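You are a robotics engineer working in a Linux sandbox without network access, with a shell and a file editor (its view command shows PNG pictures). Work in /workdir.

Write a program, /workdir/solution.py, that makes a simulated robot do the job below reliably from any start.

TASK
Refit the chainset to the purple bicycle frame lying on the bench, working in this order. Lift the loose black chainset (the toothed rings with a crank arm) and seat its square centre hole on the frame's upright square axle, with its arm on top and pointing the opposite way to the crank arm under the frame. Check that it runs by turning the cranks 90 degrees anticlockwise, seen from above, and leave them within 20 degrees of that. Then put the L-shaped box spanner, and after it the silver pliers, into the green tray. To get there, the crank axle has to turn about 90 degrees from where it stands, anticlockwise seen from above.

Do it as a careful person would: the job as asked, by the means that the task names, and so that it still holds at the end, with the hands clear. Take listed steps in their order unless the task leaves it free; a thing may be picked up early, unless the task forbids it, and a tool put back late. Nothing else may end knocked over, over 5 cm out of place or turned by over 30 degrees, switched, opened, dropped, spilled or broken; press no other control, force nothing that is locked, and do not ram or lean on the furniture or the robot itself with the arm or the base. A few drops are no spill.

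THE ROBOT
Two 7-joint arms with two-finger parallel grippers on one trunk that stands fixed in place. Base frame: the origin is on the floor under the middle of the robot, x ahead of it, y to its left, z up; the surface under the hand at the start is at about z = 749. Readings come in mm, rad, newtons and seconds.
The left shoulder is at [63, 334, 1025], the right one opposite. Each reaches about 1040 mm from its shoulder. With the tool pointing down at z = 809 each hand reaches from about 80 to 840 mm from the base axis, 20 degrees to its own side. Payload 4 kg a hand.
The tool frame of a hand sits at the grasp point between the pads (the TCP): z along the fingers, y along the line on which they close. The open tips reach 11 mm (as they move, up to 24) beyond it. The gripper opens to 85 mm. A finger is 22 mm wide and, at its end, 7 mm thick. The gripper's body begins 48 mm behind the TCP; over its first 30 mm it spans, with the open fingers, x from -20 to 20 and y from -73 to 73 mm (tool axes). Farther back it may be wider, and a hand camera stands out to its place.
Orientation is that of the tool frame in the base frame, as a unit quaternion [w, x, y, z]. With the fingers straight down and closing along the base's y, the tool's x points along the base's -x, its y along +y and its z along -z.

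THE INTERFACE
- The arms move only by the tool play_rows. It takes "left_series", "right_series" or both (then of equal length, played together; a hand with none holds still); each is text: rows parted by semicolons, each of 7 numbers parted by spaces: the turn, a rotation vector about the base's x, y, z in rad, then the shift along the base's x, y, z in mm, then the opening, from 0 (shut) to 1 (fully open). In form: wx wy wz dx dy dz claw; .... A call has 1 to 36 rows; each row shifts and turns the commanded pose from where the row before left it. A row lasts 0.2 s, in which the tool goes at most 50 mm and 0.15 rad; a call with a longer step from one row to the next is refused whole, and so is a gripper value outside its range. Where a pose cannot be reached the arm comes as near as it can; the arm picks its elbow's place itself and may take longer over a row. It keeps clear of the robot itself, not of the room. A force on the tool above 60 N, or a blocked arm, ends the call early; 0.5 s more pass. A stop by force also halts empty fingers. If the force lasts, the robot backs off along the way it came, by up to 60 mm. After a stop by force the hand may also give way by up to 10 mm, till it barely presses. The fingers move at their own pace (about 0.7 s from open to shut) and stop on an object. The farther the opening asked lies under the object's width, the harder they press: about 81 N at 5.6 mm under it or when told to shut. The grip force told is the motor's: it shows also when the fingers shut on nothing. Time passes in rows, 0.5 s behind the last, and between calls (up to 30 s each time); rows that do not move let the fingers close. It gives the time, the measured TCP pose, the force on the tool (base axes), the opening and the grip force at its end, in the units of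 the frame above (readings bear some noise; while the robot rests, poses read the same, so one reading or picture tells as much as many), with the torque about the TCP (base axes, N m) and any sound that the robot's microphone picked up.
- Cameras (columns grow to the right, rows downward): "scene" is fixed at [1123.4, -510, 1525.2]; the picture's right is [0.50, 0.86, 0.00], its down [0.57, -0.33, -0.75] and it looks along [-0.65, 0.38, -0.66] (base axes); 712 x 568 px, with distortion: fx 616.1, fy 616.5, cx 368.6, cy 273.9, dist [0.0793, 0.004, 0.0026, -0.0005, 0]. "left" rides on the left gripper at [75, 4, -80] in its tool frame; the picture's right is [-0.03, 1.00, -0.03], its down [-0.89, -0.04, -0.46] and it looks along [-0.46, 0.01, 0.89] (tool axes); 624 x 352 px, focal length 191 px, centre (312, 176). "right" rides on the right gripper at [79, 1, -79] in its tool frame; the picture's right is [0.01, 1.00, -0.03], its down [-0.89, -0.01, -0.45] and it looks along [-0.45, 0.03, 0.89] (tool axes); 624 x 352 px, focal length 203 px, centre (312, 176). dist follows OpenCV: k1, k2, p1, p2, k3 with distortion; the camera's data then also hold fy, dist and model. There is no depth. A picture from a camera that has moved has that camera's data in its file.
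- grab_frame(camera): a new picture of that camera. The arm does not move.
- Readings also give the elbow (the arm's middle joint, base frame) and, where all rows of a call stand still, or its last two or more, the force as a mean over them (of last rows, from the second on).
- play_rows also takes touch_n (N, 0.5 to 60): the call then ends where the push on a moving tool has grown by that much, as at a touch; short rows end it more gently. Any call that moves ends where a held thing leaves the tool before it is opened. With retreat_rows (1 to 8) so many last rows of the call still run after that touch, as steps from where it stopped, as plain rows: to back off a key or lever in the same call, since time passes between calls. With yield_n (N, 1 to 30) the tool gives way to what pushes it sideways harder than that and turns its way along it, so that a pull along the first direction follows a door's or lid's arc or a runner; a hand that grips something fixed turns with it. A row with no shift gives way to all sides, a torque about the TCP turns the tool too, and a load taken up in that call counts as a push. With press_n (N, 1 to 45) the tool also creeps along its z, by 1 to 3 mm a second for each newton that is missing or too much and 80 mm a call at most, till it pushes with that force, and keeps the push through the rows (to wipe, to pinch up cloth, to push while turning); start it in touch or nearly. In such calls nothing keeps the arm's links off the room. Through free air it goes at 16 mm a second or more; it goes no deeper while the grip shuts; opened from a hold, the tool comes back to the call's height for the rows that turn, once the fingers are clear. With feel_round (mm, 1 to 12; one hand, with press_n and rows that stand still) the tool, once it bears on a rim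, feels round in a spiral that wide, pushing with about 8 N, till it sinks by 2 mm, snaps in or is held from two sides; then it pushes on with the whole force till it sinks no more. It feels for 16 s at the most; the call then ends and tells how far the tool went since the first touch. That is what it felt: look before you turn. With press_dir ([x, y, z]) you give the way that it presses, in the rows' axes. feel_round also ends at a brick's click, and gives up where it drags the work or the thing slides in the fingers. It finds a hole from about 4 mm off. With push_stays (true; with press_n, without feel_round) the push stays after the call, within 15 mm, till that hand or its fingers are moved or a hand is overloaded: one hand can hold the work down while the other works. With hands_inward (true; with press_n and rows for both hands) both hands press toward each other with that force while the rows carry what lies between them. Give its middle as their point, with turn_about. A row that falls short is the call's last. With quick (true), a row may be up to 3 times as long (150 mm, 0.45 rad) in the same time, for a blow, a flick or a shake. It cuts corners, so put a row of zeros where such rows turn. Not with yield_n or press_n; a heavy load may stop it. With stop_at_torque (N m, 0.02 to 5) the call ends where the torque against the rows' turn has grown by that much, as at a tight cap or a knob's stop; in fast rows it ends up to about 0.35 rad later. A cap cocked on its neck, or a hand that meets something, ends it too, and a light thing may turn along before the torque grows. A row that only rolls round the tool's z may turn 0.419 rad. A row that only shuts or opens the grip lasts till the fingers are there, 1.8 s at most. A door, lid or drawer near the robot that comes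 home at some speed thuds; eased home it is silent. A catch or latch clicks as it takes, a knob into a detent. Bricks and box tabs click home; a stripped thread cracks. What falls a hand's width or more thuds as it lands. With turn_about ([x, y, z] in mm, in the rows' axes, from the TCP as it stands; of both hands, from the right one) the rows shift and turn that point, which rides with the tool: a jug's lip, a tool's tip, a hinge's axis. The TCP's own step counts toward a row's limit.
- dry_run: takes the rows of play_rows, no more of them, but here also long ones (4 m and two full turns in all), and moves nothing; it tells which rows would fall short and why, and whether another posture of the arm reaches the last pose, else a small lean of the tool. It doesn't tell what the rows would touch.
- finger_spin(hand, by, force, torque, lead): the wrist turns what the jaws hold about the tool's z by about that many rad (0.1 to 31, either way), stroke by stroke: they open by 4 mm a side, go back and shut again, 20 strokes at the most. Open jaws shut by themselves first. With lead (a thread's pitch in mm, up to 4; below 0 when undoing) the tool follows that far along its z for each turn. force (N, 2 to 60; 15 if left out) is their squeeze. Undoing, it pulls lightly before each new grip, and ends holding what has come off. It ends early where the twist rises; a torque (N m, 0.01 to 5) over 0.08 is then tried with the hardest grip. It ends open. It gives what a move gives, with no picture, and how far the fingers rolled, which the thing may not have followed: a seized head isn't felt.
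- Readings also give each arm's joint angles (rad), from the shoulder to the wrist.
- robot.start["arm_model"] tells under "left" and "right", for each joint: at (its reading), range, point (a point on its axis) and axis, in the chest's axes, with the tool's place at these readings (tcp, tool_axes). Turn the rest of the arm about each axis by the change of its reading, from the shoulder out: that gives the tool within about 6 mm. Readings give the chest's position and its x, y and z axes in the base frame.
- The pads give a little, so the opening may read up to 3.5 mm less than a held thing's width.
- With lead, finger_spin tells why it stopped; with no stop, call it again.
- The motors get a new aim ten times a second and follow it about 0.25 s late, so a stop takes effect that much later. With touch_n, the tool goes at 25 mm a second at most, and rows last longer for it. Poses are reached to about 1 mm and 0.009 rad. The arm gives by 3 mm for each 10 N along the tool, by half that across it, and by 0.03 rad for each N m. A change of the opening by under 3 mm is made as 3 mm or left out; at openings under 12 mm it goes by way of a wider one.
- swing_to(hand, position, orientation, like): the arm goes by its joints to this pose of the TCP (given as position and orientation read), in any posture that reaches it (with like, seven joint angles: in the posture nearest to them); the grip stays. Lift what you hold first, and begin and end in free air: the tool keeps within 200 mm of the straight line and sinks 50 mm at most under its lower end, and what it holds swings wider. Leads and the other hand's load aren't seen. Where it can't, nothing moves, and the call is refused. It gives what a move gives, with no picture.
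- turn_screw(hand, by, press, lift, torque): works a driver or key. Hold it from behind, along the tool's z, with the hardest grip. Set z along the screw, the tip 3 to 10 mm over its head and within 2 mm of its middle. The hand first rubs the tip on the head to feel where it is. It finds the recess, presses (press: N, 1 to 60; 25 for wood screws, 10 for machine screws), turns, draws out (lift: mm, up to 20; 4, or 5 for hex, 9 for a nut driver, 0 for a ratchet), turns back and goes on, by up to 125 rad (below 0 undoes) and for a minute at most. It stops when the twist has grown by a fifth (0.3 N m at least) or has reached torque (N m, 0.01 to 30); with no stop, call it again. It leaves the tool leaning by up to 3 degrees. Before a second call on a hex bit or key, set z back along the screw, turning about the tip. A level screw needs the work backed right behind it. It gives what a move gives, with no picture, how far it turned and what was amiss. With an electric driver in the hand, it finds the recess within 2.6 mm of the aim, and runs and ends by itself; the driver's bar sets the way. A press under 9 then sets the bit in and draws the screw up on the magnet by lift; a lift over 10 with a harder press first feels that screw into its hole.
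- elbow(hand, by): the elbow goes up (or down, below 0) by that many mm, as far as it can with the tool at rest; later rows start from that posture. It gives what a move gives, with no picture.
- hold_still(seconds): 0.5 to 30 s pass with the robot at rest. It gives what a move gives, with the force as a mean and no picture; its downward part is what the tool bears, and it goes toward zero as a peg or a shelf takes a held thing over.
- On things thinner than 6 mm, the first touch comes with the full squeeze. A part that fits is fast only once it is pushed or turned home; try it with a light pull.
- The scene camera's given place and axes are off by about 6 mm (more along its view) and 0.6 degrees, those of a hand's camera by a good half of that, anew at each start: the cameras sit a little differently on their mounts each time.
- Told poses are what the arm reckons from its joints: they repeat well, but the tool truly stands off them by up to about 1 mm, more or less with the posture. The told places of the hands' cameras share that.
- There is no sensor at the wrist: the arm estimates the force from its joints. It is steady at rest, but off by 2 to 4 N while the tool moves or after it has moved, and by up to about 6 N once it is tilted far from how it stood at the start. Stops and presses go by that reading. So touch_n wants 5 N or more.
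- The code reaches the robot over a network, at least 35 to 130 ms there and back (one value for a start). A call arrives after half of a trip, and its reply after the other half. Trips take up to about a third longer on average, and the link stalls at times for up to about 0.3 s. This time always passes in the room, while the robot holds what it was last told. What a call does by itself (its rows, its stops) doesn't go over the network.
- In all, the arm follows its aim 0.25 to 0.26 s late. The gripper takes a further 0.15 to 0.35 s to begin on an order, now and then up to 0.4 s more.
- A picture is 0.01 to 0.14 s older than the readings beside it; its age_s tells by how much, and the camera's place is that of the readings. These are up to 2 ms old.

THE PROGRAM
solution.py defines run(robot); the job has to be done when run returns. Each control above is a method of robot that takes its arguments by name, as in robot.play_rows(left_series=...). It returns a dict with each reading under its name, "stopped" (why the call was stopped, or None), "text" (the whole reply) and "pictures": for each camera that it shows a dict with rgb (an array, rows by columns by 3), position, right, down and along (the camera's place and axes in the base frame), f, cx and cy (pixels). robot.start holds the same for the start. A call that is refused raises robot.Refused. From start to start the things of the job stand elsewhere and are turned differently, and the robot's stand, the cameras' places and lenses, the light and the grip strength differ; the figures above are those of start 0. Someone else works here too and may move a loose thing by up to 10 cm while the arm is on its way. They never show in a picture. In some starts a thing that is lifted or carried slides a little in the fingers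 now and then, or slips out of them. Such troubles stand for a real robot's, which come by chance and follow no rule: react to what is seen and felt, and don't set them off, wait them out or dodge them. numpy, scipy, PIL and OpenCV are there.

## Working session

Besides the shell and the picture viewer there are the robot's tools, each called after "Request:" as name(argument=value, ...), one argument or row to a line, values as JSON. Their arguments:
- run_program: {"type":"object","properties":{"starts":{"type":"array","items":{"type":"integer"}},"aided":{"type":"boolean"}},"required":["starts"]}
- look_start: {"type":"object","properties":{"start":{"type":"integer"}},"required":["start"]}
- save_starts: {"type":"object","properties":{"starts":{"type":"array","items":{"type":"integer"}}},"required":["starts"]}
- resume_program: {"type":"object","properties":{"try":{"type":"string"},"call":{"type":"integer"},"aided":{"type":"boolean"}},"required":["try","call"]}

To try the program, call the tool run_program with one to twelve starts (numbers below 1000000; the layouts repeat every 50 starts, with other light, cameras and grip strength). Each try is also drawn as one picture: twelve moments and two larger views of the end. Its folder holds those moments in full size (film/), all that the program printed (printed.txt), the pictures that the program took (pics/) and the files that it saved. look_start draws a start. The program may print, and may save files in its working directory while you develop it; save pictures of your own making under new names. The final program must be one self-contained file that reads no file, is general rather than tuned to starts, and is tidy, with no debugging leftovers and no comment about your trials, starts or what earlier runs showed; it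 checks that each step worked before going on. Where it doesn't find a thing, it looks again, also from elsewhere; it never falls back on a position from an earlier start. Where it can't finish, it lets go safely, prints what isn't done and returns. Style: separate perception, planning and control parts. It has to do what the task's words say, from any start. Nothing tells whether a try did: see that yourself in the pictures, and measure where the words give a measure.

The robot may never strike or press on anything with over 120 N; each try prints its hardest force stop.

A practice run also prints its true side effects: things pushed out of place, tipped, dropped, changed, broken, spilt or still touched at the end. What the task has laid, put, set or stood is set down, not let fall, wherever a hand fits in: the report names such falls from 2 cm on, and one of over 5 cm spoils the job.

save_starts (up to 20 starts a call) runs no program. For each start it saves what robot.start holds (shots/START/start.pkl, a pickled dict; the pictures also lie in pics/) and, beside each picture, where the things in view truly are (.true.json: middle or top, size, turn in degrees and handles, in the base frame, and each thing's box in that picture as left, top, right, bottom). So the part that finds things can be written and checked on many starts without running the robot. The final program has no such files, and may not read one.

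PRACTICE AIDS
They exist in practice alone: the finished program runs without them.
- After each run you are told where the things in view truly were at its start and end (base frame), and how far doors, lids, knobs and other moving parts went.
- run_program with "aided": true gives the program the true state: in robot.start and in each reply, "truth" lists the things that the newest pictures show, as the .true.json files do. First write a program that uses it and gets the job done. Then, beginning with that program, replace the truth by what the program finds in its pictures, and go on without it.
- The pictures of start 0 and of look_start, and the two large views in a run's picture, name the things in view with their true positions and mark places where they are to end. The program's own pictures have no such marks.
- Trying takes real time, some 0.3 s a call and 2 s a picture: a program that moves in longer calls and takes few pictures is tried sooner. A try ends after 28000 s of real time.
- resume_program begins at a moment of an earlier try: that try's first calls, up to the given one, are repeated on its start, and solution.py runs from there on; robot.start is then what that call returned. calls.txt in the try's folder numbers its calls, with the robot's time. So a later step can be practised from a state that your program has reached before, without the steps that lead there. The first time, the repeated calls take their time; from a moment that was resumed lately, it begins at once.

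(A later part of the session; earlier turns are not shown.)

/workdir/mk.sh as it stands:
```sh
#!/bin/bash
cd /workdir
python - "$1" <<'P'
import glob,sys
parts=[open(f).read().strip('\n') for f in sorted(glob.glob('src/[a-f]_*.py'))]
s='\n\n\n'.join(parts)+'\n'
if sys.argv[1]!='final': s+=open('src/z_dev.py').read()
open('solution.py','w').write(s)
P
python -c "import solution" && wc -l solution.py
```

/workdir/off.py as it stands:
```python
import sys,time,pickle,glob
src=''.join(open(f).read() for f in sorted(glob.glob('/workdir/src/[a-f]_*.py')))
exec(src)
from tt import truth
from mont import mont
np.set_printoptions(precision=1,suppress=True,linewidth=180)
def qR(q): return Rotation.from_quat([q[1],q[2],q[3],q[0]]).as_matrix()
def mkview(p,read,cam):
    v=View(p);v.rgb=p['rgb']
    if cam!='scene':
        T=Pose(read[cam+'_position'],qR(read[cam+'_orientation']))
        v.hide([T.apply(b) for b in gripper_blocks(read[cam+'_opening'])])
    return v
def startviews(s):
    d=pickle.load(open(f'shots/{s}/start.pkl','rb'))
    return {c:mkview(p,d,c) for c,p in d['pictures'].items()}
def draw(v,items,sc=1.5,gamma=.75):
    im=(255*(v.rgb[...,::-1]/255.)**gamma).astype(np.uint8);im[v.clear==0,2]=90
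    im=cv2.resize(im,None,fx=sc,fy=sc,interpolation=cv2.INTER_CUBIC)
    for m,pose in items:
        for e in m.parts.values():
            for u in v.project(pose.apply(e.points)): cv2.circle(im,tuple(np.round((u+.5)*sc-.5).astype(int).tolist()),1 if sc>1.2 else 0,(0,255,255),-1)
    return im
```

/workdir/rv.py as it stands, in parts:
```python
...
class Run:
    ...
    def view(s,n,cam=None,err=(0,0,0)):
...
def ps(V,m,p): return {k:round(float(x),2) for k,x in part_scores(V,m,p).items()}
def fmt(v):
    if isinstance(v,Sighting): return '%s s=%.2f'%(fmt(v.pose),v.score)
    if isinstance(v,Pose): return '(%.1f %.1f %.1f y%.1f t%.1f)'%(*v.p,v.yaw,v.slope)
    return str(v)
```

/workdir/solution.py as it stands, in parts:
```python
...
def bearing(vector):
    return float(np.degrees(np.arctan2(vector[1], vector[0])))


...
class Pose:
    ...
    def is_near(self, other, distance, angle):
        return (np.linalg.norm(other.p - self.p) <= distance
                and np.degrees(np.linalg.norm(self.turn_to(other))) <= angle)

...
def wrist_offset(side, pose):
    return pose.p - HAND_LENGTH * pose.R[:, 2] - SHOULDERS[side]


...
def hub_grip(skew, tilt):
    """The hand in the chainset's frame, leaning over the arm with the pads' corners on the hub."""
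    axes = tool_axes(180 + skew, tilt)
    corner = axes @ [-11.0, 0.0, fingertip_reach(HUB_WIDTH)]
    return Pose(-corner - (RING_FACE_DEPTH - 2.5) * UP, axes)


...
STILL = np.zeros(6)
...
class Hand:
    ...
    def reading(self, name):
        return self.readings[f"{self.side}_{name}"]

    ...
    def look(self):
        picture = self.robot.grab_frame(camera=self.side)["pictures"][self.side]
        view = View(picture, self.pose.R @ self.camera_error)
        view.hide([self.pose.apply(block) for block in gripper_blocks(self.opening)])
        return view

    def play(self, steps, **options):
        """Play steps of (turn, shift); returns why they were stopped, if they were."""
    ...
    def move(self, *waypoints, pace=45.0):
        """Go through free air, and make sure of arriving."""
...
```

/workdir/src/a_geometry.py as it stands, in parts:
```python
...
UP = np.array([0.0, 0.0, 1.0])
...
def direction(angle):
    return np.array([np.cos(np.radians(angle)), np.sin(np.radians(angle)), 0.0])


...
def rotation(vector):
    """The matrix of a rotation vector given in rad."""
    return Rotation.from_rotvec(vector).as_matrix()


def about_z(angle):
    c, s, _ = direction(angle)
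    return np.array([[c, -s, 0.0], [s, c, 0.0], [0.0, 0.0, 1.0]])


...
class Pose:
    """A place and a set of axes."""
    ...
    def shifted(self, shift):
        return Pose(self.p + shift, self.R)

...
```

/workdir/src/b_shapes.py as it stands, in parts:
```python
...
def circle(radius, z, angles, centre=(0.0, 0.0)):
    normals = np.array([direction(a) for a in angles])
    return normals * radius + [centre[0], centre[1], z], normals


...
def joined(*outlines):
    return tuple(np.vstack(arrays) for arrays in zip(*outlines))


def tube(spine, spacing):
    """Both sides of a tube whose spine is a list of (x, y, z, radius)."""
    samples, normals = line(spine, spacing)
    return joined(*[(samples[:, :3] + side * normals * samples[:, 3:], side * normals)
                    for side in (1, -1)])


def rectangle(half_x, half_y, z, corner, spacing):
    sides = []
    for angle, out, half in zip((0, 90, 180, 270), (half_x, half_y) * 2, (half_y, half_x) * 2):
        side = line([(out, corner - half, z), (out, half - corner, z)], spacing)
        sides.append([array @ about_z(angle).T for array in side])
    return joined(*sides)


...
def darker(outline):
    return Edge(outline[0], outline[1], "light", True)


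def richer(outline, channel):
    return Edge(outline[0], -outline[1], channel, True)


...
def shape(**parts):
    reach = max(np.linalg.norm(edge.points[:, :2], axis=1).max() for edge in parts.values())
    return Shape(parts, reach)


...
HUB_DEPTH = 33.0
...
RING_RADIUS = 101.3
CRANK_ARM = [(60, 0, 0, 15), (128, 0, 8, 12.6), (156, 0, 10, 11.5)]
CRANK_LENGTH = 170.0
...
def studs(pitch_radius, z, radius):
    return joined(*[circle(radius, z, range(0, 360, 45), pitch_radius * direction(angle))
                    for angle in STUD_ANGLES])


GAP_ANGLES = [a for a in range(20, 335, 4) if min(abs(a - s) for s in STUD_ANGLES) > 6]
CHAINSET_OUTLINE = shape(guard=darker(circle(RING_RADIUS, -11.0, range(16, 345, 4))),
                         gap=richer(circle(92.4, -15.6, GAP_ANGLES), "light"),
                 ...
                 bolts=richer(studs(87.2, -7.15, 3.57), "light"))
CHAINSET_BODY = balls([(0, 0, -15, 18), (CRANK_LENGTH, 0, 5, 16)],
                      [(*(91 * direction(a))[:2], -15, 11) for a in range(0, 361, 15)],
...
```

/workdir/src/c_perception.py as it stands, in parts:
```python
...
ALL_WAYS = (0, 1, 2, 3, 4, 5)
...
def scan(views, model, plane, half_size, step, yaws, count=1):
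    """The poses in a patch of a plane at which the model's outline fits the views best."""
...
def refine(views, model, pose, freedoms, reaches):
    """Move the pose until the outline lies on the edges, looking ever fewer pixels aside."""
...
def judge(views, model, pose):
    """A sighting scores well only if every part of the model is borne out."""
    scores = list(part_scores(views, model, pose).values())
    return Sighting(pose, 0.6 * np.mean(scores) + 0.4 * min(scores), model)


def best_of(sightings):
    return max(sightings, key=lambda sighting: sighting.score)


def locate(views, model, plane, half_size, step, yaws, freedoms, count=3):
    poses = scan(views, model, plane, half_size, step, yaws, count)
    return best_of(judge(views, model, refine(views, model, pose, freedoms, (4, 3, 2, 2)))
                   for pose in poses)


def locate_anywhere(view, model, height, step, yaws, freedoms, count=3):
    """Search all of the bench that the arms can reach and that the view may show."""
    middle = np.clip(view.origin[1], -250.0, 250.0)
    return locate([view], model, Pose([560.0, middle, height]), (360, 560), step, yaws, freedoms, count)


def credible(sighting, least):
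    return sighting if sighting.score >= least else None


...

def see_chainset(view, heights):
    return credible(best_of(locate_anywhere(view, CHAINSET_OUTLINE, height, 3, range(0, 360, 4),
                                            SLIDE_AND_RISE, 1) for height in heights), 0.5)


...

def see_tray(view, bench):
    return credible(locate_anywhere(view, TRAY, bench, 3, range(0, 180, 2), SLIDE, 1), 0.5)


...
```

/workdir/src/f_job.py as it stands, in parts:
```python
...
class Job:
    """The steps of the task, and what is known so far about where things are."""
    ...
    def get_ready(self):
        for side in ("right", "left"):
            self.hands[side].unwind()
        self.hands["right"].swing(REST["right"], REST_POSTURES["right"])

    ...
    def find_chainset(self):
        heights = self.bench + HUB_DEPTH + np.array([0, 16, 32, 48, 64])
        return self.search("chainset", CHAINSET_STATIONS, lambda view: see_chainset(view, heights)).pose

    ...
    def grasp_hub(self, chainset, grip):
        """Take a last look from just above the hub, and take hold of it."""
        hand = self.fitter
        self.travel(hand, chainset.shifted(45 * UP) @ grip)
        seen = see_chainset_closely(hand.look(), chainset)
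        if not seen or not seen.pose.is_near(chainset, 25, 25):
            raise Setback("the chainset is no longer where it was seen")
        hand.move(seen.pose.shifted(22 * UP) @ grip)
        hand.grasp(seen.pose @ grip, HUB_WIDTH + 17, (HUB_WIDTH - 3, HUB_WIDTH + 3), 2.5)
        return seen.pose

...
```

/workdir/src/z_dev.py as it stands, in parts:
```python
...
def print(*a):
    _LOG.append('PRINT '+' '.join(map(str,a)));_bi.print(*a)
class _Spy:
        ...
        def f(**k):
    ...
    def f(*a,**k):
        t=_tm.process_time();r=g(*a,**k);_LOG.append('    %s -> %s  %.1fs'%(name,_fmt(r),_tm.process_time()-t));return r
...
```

View /workdir/v/m.png

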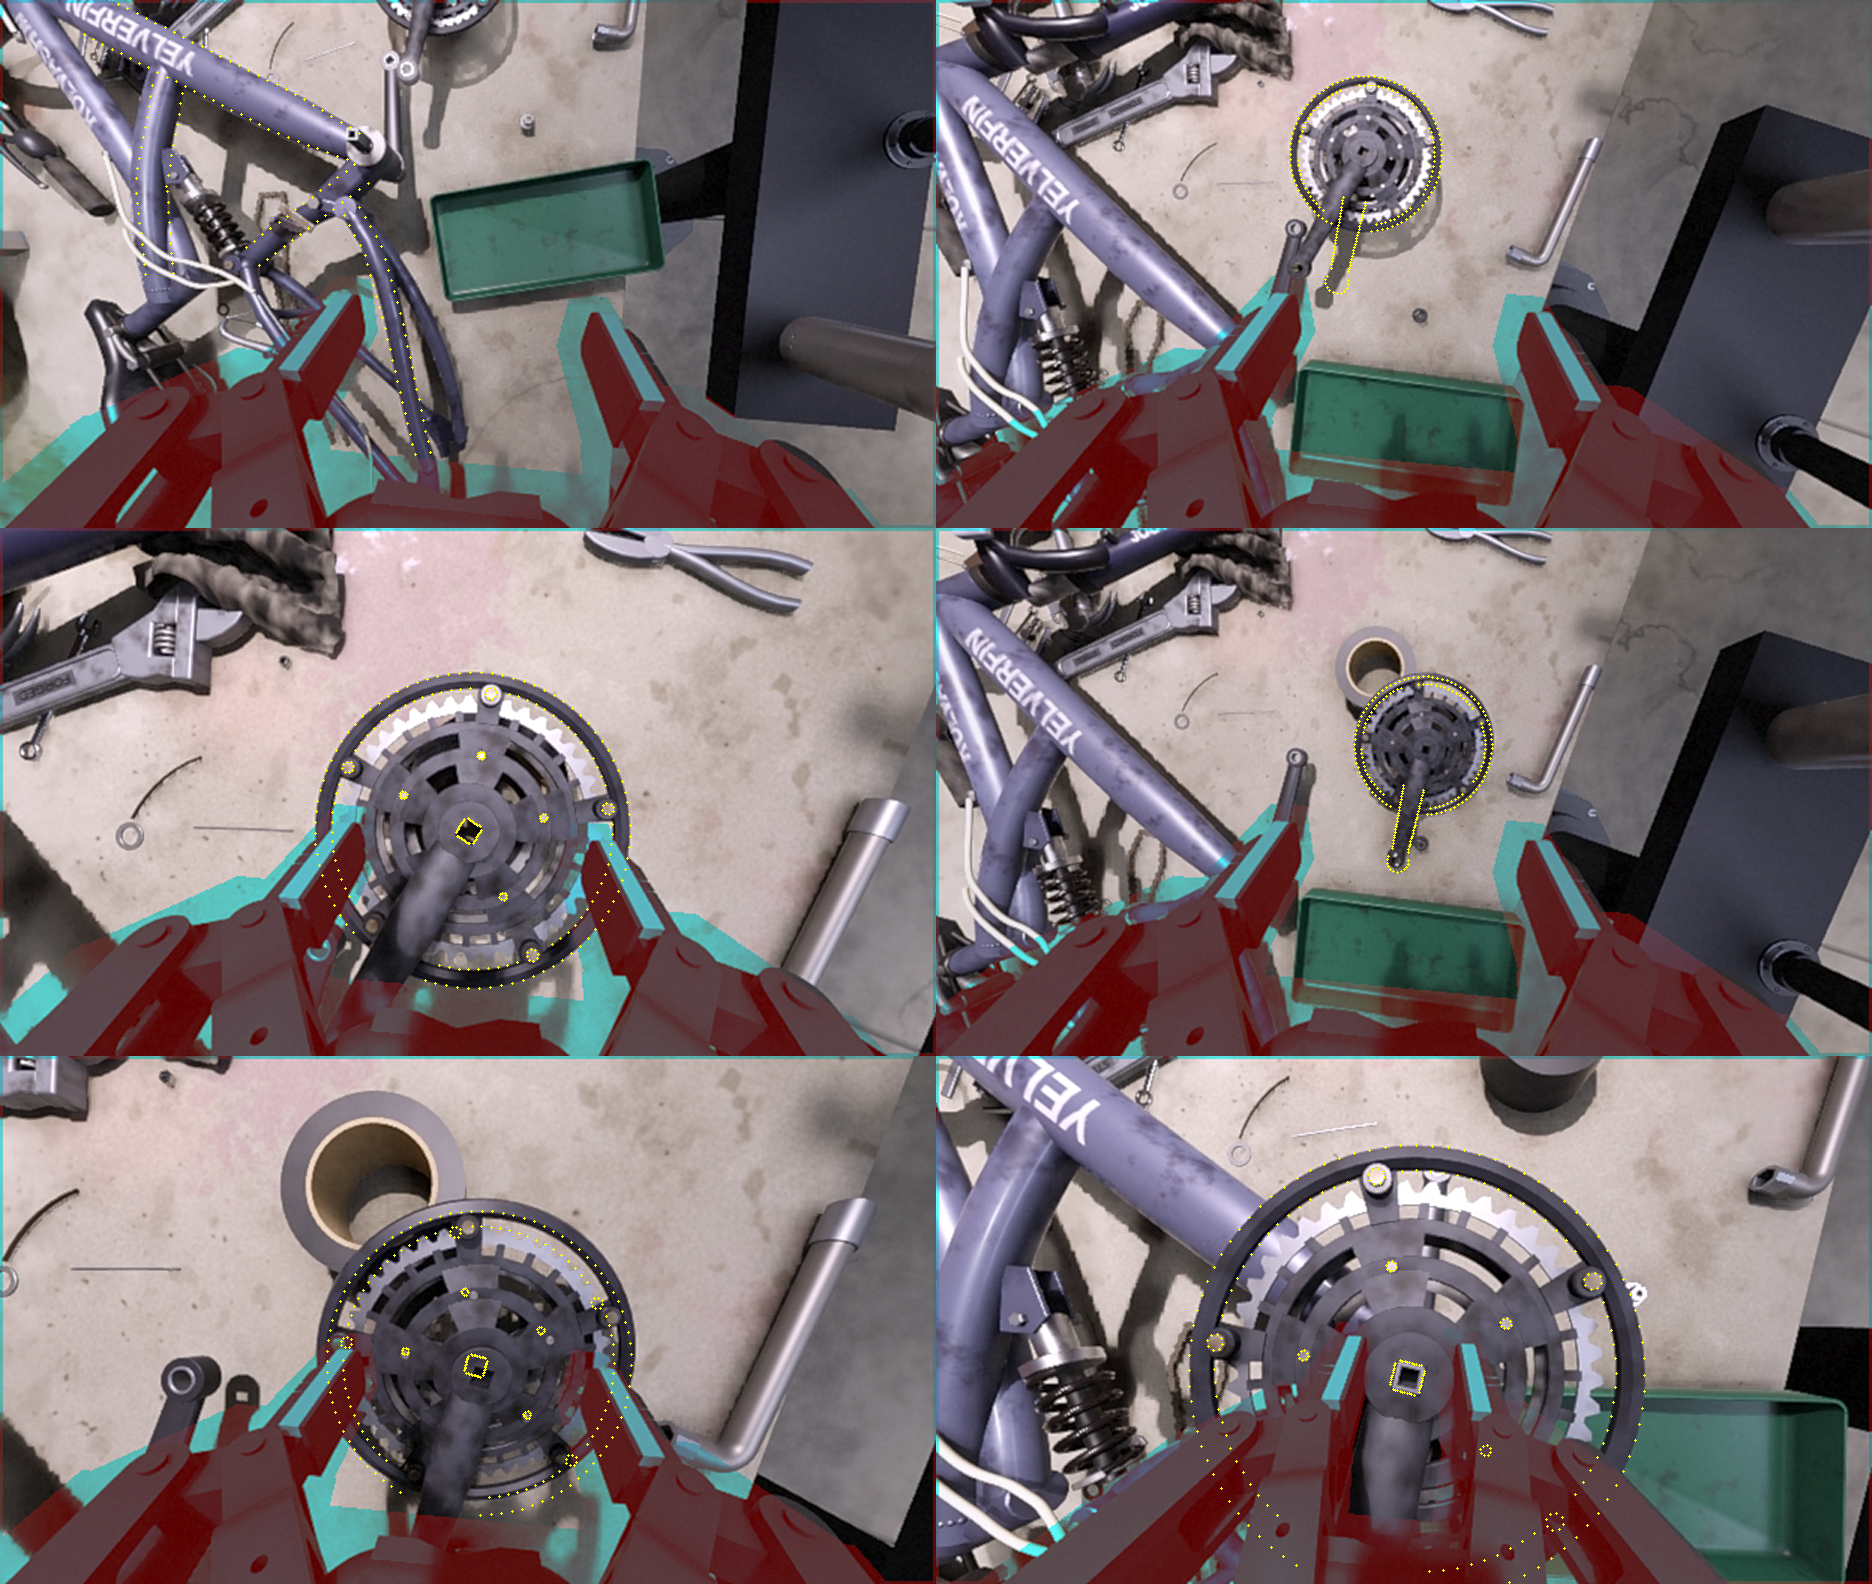

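```bash
cd /workdir && python - <<'E'
p='src/b_shapes.py';s=open(p).read()
a=s.index('CHAINSET_OUTLINE = ');b=s.index('CHAINSET_BODY')
s=s[:a]+'''RING = shape(guard=darker(circle(RING_RADIUS, -11.0, range(16, 345, 4))),
             gap=richer(circle(92.4, -15.6, GAP_ANGLES), "light"))
BOLTS = richer(studs(87.2, -7.15, 3.57), "light")
RIVETS = richer(studs(48.1, -11.2, 2.28), "light")
CHAINSET_FAR = shape(**RING.parts, bolts=BOLTS, rivets=RIVETS, arm=darker(joined(
    tube(CRANK_ARM, 4), circle(15.0, 12, range(-110, 111, 20), (CRANK_LENGTH, 0)))))
CHAINSET_NEAR = shape(**RING.parts, bolts=BOLTS, rivets=RIVETS,
                      hole=darker(rectangle(6.13, 6.13, 0, 1.2, 1.0)))
CHAINSET_SEATED = shape(**RING.parts, bolts=BOLTS, rivets=RIVETS,
                        bore=darker(rectangle(4.0, 4.0, -1.5, 0.8, 0.9)))
'''+s[b:]
open(p,'w').write(s)
p='src/c_perception.py';s=open(p).read()
a=s.index('def see_chainset(');b=s.index('def see_tray(')
s=s[:a]+'''def settle_chainset(view, model, guess, yaws):
    """Fit the ring, then its turn; if it doesn't fit as guessed, try it leaning every way."""
    def fit(pose, freedoms):
        pose = refine([view], RING, pose, freedoms, (8, 6, 4, 3, 2))
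        pose = scan([view], model, pose, (4, 4), 1.3, yaws)[0]
        return judge([view], model, refine([view], model, pose, ALL_WAYS, (3, 2, 2, 1.5, 1.5)))

    sighting = fit(guess, (0, 1, 2))
    for lean in (0.25, 0.5):
        if sighting.score < 0.75:
            sighting = best_of([sighting] + [fit(guess @ Pose([0, 0, 0], rotation(lean * direction(way))), range(5))
                                             for way in range(0, 360, 60)])
    return sighting


def see_chainset(view, bench):
    ring = best_of(locate_anywhere(view, RING, bench + HUB_DEPTH + rise, 3, [0, 180], (0, 1, 2), 2)
                   for rise in range(-10, 111, 15))
    return credible(settle_chainset(view, CHAINSET_FAR, ring.pose, np.arange(0, 360, 1.5)), 0.5)


def see_chainset_closely(view, model, expected):
    """The chainset's pose to a fraction of a millimetre, from just above its hub."""
    sighting = judge([view], model, refine([view], model, expected, ALL_WAYS, (8, 6, 4, 3, 2, 2, 1.5)))
    if sighting.score < 0.85:
        ring = best_of(locate([view], RING, expected.shifted(rise * UP), (110, 110), 2, [0], (0, 1, 2), 1)
                       for rise in range(-16, 17, 8))
        sighting = best_of([sighting, settle_chainset(view, model, ring.pose, range(-30, 31))])
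    return credible(sighting, 0.55)


'''+s[b:]
open(p,'w').write(s)
E
sed -i 's/CHAINSET_OUTLINE/CHAINSET_FAR/g' lay.py
cat > t5.py <<'E'
from rv import *
R=Run(8);ims=[]
def T(f,*a):
    t=time.time();c=f(*a);print(fmt(c),c and ps([a[0]],c.shape,c.pose),round(time.time()-t,1));return c
c=T(see_chainset,R.view(7),749)
c=T(see_chainset_closely,R.view(17),CHAINSET_NEAR,c.pose)
c=T(see_chainset,R.view(29),749)
c=T(see_chainset_closely,R.view(39),CHAINSET_NEAR,c.pose)
c=T(see_chainset_closely,R.view(39),CHAINSET_NEAR,Pose(c.pose.p+[20,30,10],about_z(110)))
c=T(see_chainset,R.view(41),749)
c=T(see_chainset_closely,R.view(59),CHAINSET_NEAR,Pose([736,98,1000],about_z(89.6)))
c=T(see_chainset_closely,R.view(68),CHAINSET_SEATED,Pose([736,98,944],about_z(89.6)))
E
python t5.py
```

```text
(680.4 -187.8 833.3 y80.1 t0.7) s=0.77 {'guard': 0.99, 'gap': 0.94, 'bolts': 0.97, 'rivets': 0.97, 'arm': 0.58} 1.0
(681.8 -190.1 832.9 y80.0 t0.7) s=0.98 {'guard': 0.99, 'gap': 1.0, 'bolts': 0.97, 'rivets': 0.99, 'hole': 0.99} 0.1
None None 4.9Traceback (most recent call last):
  File "/workdir/t5.py", line 8, in <module>
    c=T(see_chainset_closely,R.view(39),CHAINSET_NEAR,c.pose)
                                                      ^^^^^^
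AttributeError: 'NoneType' object has no attribute 'pose'
```

```bash
cd /workdir && python - <<'E'
from rv import *
R=Run(8);v=R.view(29)
for rise in range(-10,111,15):
    r=locate_anywhere(v,RING,749+33+rise,3,[0,180],(0,1,2),2);print(rise,fmt(r))
g=Pose([581,-139,795],about_z(0))
for lean in (0,.25):
  for way in range(0,360,60):
    p=refine([v],RING,g@Pose([0,0,0],rotation(lean*direction(way))),range(5),(8,6,4,3,2));q=scan([v],CHAINSET_FAR,p,(4,4),1.3,np.arange(0,360,1.5))[0]
    r=refine([v],CHAINSET_FAR,q,ALL_WAYS,(3,2,2,1.5,1.5))
    print(way,fmt(judge([v],RING,p)),fmt(q),fmt(r),ps([v],CHAINSET_FAR,r))
E
```

```text
-10 (879.4 173.0 773.2 y180.0 t0.0) s=0.60
5 (581.5 -142.1 798.4 y0.0 t0.0) s=0.60
20 (581.5 -142.1 798.4 y0.0 t0.0) s=0.60
35 (581.5 -142.1 798.4 y0.0 t0.0) s=0.60
50 (902.5 -87.7 835.4 y180.0 t0.0) s=0.41
65 (886.1 -88.2 847.5 y180.0 t0.0) s=0.39
80 (797.2 -53.5 858.2 y0.0 t0.0) s=0.38
95 (895.6 -113.6 878.1 y180.0 t0.0) s=0.37
110 (916.0 80.4 883.2 y180.0 t0.0) s=0.32
0 (589.8 -138.2 805.8 y1.2 t20.5) s=0.82 (588.6 -138.2 806.2 y100.5 t20.5) (588.9 -138.7 802.0 y100.6 t18.3) {'guard': 0.97, 'gap': 0.78, 'bolts': 0.47, 'rivets': 0.34, 'arm': 0.57}
60 (589.8 -138.2 805.8 y1.2 t20.5) s=0.82 (588.6 -138.2 806.2 y100.5 t20.5) (588.9 -138.7 802.0 y100.6 t18.3) {'guard': 0.97, 'gap': 0.78, 'bolts': 0.47, 'rivets': 0.34, 'arm': 0.57}
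120 (589.8 -138.2 805.8 y1.2 t20.5) s=0.82 (588.6 -138.2 806.2 y100.5 t20.5) (588.9 -138.7 802.0 y100.6 t18.3) {'guard': 0.97, 'gap': 0.78, 'bolts': 0.47, 'rivets': 0.34, 'arm': 0.57}
180 (589.8 -138.2 805.8 y1.2 t20.5) s=0.82 (588.6 -138.2 806.2 y100.5 t20.5) (588.9 -138.7 802.0 y100.6 t18.3) {'guard': 0.97, 'gap': 0.78, 'bolts': 0.47, 'rivets': 0.34, 'arm': 0.57}
240 (589.8 -138.2 805.8 y1.2 t20.5) s=0.82 (588.6 -138.2 806.2 y100.5 t20.5) (588.9 -138.7 802.0 y100.6 t18.3) {'guard': 0.97, 'gap': 0.78, 'bolts': 0.47, 'rivets': 0.34, 'arm': 0.57}
300 (589.8 -138.2 805.8 y1.2 t20.5) s=0.82 (588.6 -138.2 806.2 y100.5 t20.5) (588.9 -138.7 802.0 y100.6 t18.3) {'guard': 0.97, 'gap': 0.78, 'bolts': 0.47, 'rivets': 0.34, 'arm': 0.57}
0 (590.1 -137.9 807.2 y-0.4 t21.1) s=0.81 (588.9 -137.9 807.7 y100.3 t21.1) (589.1 -138.7 802.6 y100.7 t18.8) {'guard': 0.98, 'gap': 0.78, 'bolts': 0.48, 'rivets': 0.34, 'arm': 0.56}
60 (590.4 -137.3 808.6 y-0.8 t21.6) s=0.84 (589.1 -137.3 809.1 y100.0 t21.6) (589.4 -137.6 804.7 y101.1 t19.7) {'guard': 0.98, 'gap': 0.83, 'bolts': 0.46, 'rivets': 0.31, 'arm': 0.55}
120 (590.1 -137.5 807.1 y1.1 t21.2) s=0.83 (588.9 -137.5 807.6 y100.5 t21.2) (589.0 -138.7 802.3 y100.7 t18.7) {'guard': 0.97, 'gap': 0.78, 'bolts': 0.48, 'rivets': 0.34, 'arm': 0.56}
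180 (571.0 -133.0 800.4 y0.4 t19.5) s=0.70 (572.2 -134.2 801.0 y91.6 t19.5) (573.9 -134.7 799.3 y92.6 t15.8) {'guard': 0.91, 'gap': 0.69, 'bolts': 0.97, 'rivets': 0.98, 'arm': 0.56}
240 (565.8 -131.0 807.1 y1.3 t24.3) s=0.83 (565.8 -129.8 806.8 y88.6 t24.3) (572.9 -134.2 800.0 y92.1 t17.1) {'guard': 0.9, 'gap': 0.75, 'bolts': 0.97, 'rivets': 0.95, 'arm': 0.59}
300 (565.3 -130.8 806.7 y2.1 t24.8) s=0.83 (565.3 -129.6 806.4 y89.2 t24.8) (572.2 -133.8 800.4 y91.8 t18.0) {'guard': 0.89, 'gap': 0.77, 'bolts': 0.95, 'rivets': 0.9, 'arm': 0.6}
```

```bash
cd /workdir && python - <<'E'
p='src/b_shapes.py';s=open(p).read()
s=s.replace('CRANK_ARM = [(60, 0, 0, 15), (128','CRANK_ARM = [(102, 0, 5, 13.5), (128')
open(p,'w').write(s)
p='src/c_perception.py';s=open(p).read()
a=s.index('def see_chainset(');b=s.index('def see_chainset_closely(')
s=s[:a]+'''def see_chainset(view, bench):
    rings = [locate_anywhere(view, RING, bench + HUB_DEPTH + rise, 3, [0], (0, 1, 2), 2)
             for rise in range(-10, 171, 15)]
    sightings = []
    while rings and len(sightings) < 3 and not any(sighting.score > 0.75 for sighting in sightings):
        guess = best_of(rings).pose
        sightings.append(settle_chainset(view, CHAINSET_FAR, guess, np.arange(0, 360, 1.5)))
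        rings = [ring for ring in rings if not ring.pose.is_near(guess, 40, 180)]
    return credible(best_of(sightings), 0.55)


'''+s[b:]
open(p,'w').write(s)
E
python t5.py
python - <<'E'
p='/workdir/src/f_job.py';s=open(p).read()
s=s.replace('see_chainset_closely(hand.look(), chainset)','see_chainset_closely(hand.look(), CHAINSET_NEAR, chainset)').replace('see_chainset(view, heights)','see_chainset(view, self.bench)')
open(p,'w').write(s)
E
./mk.sh; cat >> solution.py <<'E'
def _run(robot):
    job=Job(robot);job.get_ready();h=job.fitter
    c=job.find_chainset();grip=hub_grip(25,30)
    job.grasp_hub(c,grip);g0=h.pose
    h.move(h.pose.shifted(10*UP),h.pose.shifted(70*UP),pace=10)
    P=h.pose;off=wrist_offset('left',P);d=direction(bearing(off));r0=np.hypot(*off[:2])
    for r in (600,630,650,665,680,695,710):
        try: h.move(P.shifted((r-r0)*d),pace=10)
        except Setback as e: print(e)
        z=h.pose.p[2]
        h.play([np.r_[0,0,0,0,0,-15]]*2+[STILL]);z1=h.pose.p[2]
        h.play([np.r_[0,0,0,0,0,15]]*2);z2=h.pose.p[2]
        h.play([STILL]*8);print(r,round(P.p[2]),z,z1,z2,h.pose.p[2],h.reading('contact_force'),np.degrees(h.reading('joint angles')).round())
    print(h.readings['text'])
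E
```

```text
(680.4 -187.8 833.3 y80.1 t0.7) s=0.88 {'guard': 0.99, 'gap': 0.94, 'bolts': 0.97, 'rivets': 0.97, 'arm': 0.8} 1.4
(681.8 -190.1 832.9 y80.0 t0.7) s=0.98 {'guard': 0.99, 'gap': 1.0, 'bolts': 0.97, 'rivets': 0.99, 'hole': 0.99} 0.1
(574.0 -134.8 799.3 y92.6 t15.7) s=0.82 {'guard': 0.91, 'gap': 0.69, 'bolts': 0.97, 'rivets': 0.98, 'arm': 0.96} 1.4
(575.0 -134.6 799.2 y92.0 t15.2) s=0.75 {'guard': 0.94, 'gap': 0.55, 'bolts': 0.98, 'rivets': 0.95, 'hole': 0.98} 2.7
None None 2.9
(574.1 -135.2 799.1 y92.6 t15.5) s=0.81 {'guard': 0.91, 'gap': 0.67, 'bolts': 0.97, 'rivets': 0.98, 'arm': 0.97} 1.6
(737.6 96.8 1012.9 y89.7 t0.4) s=0.76 {'guard': 0.6, 'gap': 0.96, 'bolts': 0.94, 'rivets': 0.98, 'hole': 0.83} 0.6
(736.3 97.7 944.1 y89.5 t0.6) s=0.92 {'guard': 0.88, 'gap': 0.97, 'bolts': 0.94, 'rivets': 0.99, 'bore': 1.0} 0.1
1304 solution.py
```

Request:
run_program(
  starts=[0],
  aided=true,
)

```text
start 0: the program ran to its end; ended at 75 s after 41 calls; force stops 0; side effects: chainset is still touched; picture: runs/009_start0/film.png
truly, at the start (base frame, mm): crank axle middle [690.0, 44.0, 816.0], turned to 0.0 degrees (shut 0.0, open 360.0); box spanner middle [355.0, -220.0, 762.0], turned -94.0 degrees; tool tray middle [400.0, 300.0, 769.0], turned 100.0 degrees; pliers middle [551.0, -436.0, 754.0], turned 141.0 degrees; chainset middle [628.0, -167.0, 823.0], turned -75.0 degrees; crank bolt middle [512.0, 17.0, 761.0], turned -86.0 degrees; duct tape middle [646.0, -235.0, 773.0], turned -75.0 degrees
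truly, at the end (base frame, mm): 
truly, parts that move: crank axle turns from 0 (shut) to 360 (open) degrees: 0 at the start, 0 to 0 on the way, 0 at the end; pliers handle turns from -6 (shut) to 32 (open) degrees: -0 at the start, -0 to -0 on the way, -0 at the end; pedal platform turns from 0 (shut) to 360 (open) degrees: 0 at the start, 0 to 0 on the way, 0 at the end; spare pedal platform turns from 0 (shut) to 360 (open) degrees: 0 at the start, 0 to 0 on the way, 0 at the end; spanner jaw slides from 0 (shut) to 43 (open) mm: 9.7 at the start, 9.7 to 9.7 on the way, 9.7 at the end; worm screw turns from 0 (shut) to 2580 (open) degrees: 582 at the start, 582 to 582 on the way, 582 at the end
600 916 915.9 886.0 916.1 916.2 [-0.1, 1.5, -9.3] [ 59.  53.  45.  67. -59.  52.  50.]
630 916 915.4 886.1 915.9 916.0 [-1.6, 2.0, -7.8] [ 57.  57.  45.  58. -58.  56.  45.]
650 916 915.3 885.9 918.7 915.5 [-0.9, 1.2, -7.4] [ 55.  60.  46.  50. -58.  59.  42.]
665 916 916.3 878.0 892.3 894.4 [0.6, 2.0, -8.6] [ 53.  63.  45.  45. -57.  60.  39.]
680 916 916.3 846.7 847.7 847.8 [1.3, 0.8, -8.8] [ 52.  69.  45.  39. -56.  62.  36.]
the left arm stopped: stopped in row 9 (left hand): the arm was blocked; the commanded pose is now the measured one
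695 916 847.2 846.5 847.0 847.0 [1.4, 0.2, -8.6] [ 48.  71.  42.  30. -53.  64.  31.]
the left arm stopped: stopped in row 9 (left hand): the arm was blocked; the commanded pose is now the measured one
710 916 847.1 846.6 846.7 846.7 [1.8, -0.1, -5.7] [ 44.  76.  40.  16. -50.  69.  24.]
time_s: 74.9
left_position: [685.2, -239.2, 846.7]
left_orientation: [0.109, 0.862, -0.46, 0.185]
left_contact_force: [1.8, -0.1, -5.7]
left_mean force: [1.63, -0.36, -5.73]
left_torque: [-0.15, 0.17, -0.11]
left_opening: 36.3
left_grasp_force: 79.2
left_joint angles: [0.768, 1.325, 0.698, 0.281, -0.864, 1.208, 0.424]
left_elbow: [359.3, 51.1, 1123.0]
right_position: [500.3, -559.7, 1150.1]
right_orientation: [-0.001, 1.0, 0.002, -0.001]
right_contact_force: [-0.1, -2.0, 0.2]
right_mean force: [-0.13, -2.0, 0.25]
right_torque: [0.36, 0.04, -0.06]
right_opening: 85.3
right_grasp_force: 0.0
right_joint angles: [-0.447, 0.461, 0.073, 0.923, -0.033, 1.759, 0.511]
right_elbow: [226.9, -415.9, 1400.9]
left joints allow a turn about the tool's z of: [2.618, -3.491]
chest position: [0.0, -0.1, 1024.8]
chest axes: [[1.0, 0.0, -0.0001], [0.0, 1.0, 0.0], [0.0001, 0.0, 1.0]]
stops so far: 4
```

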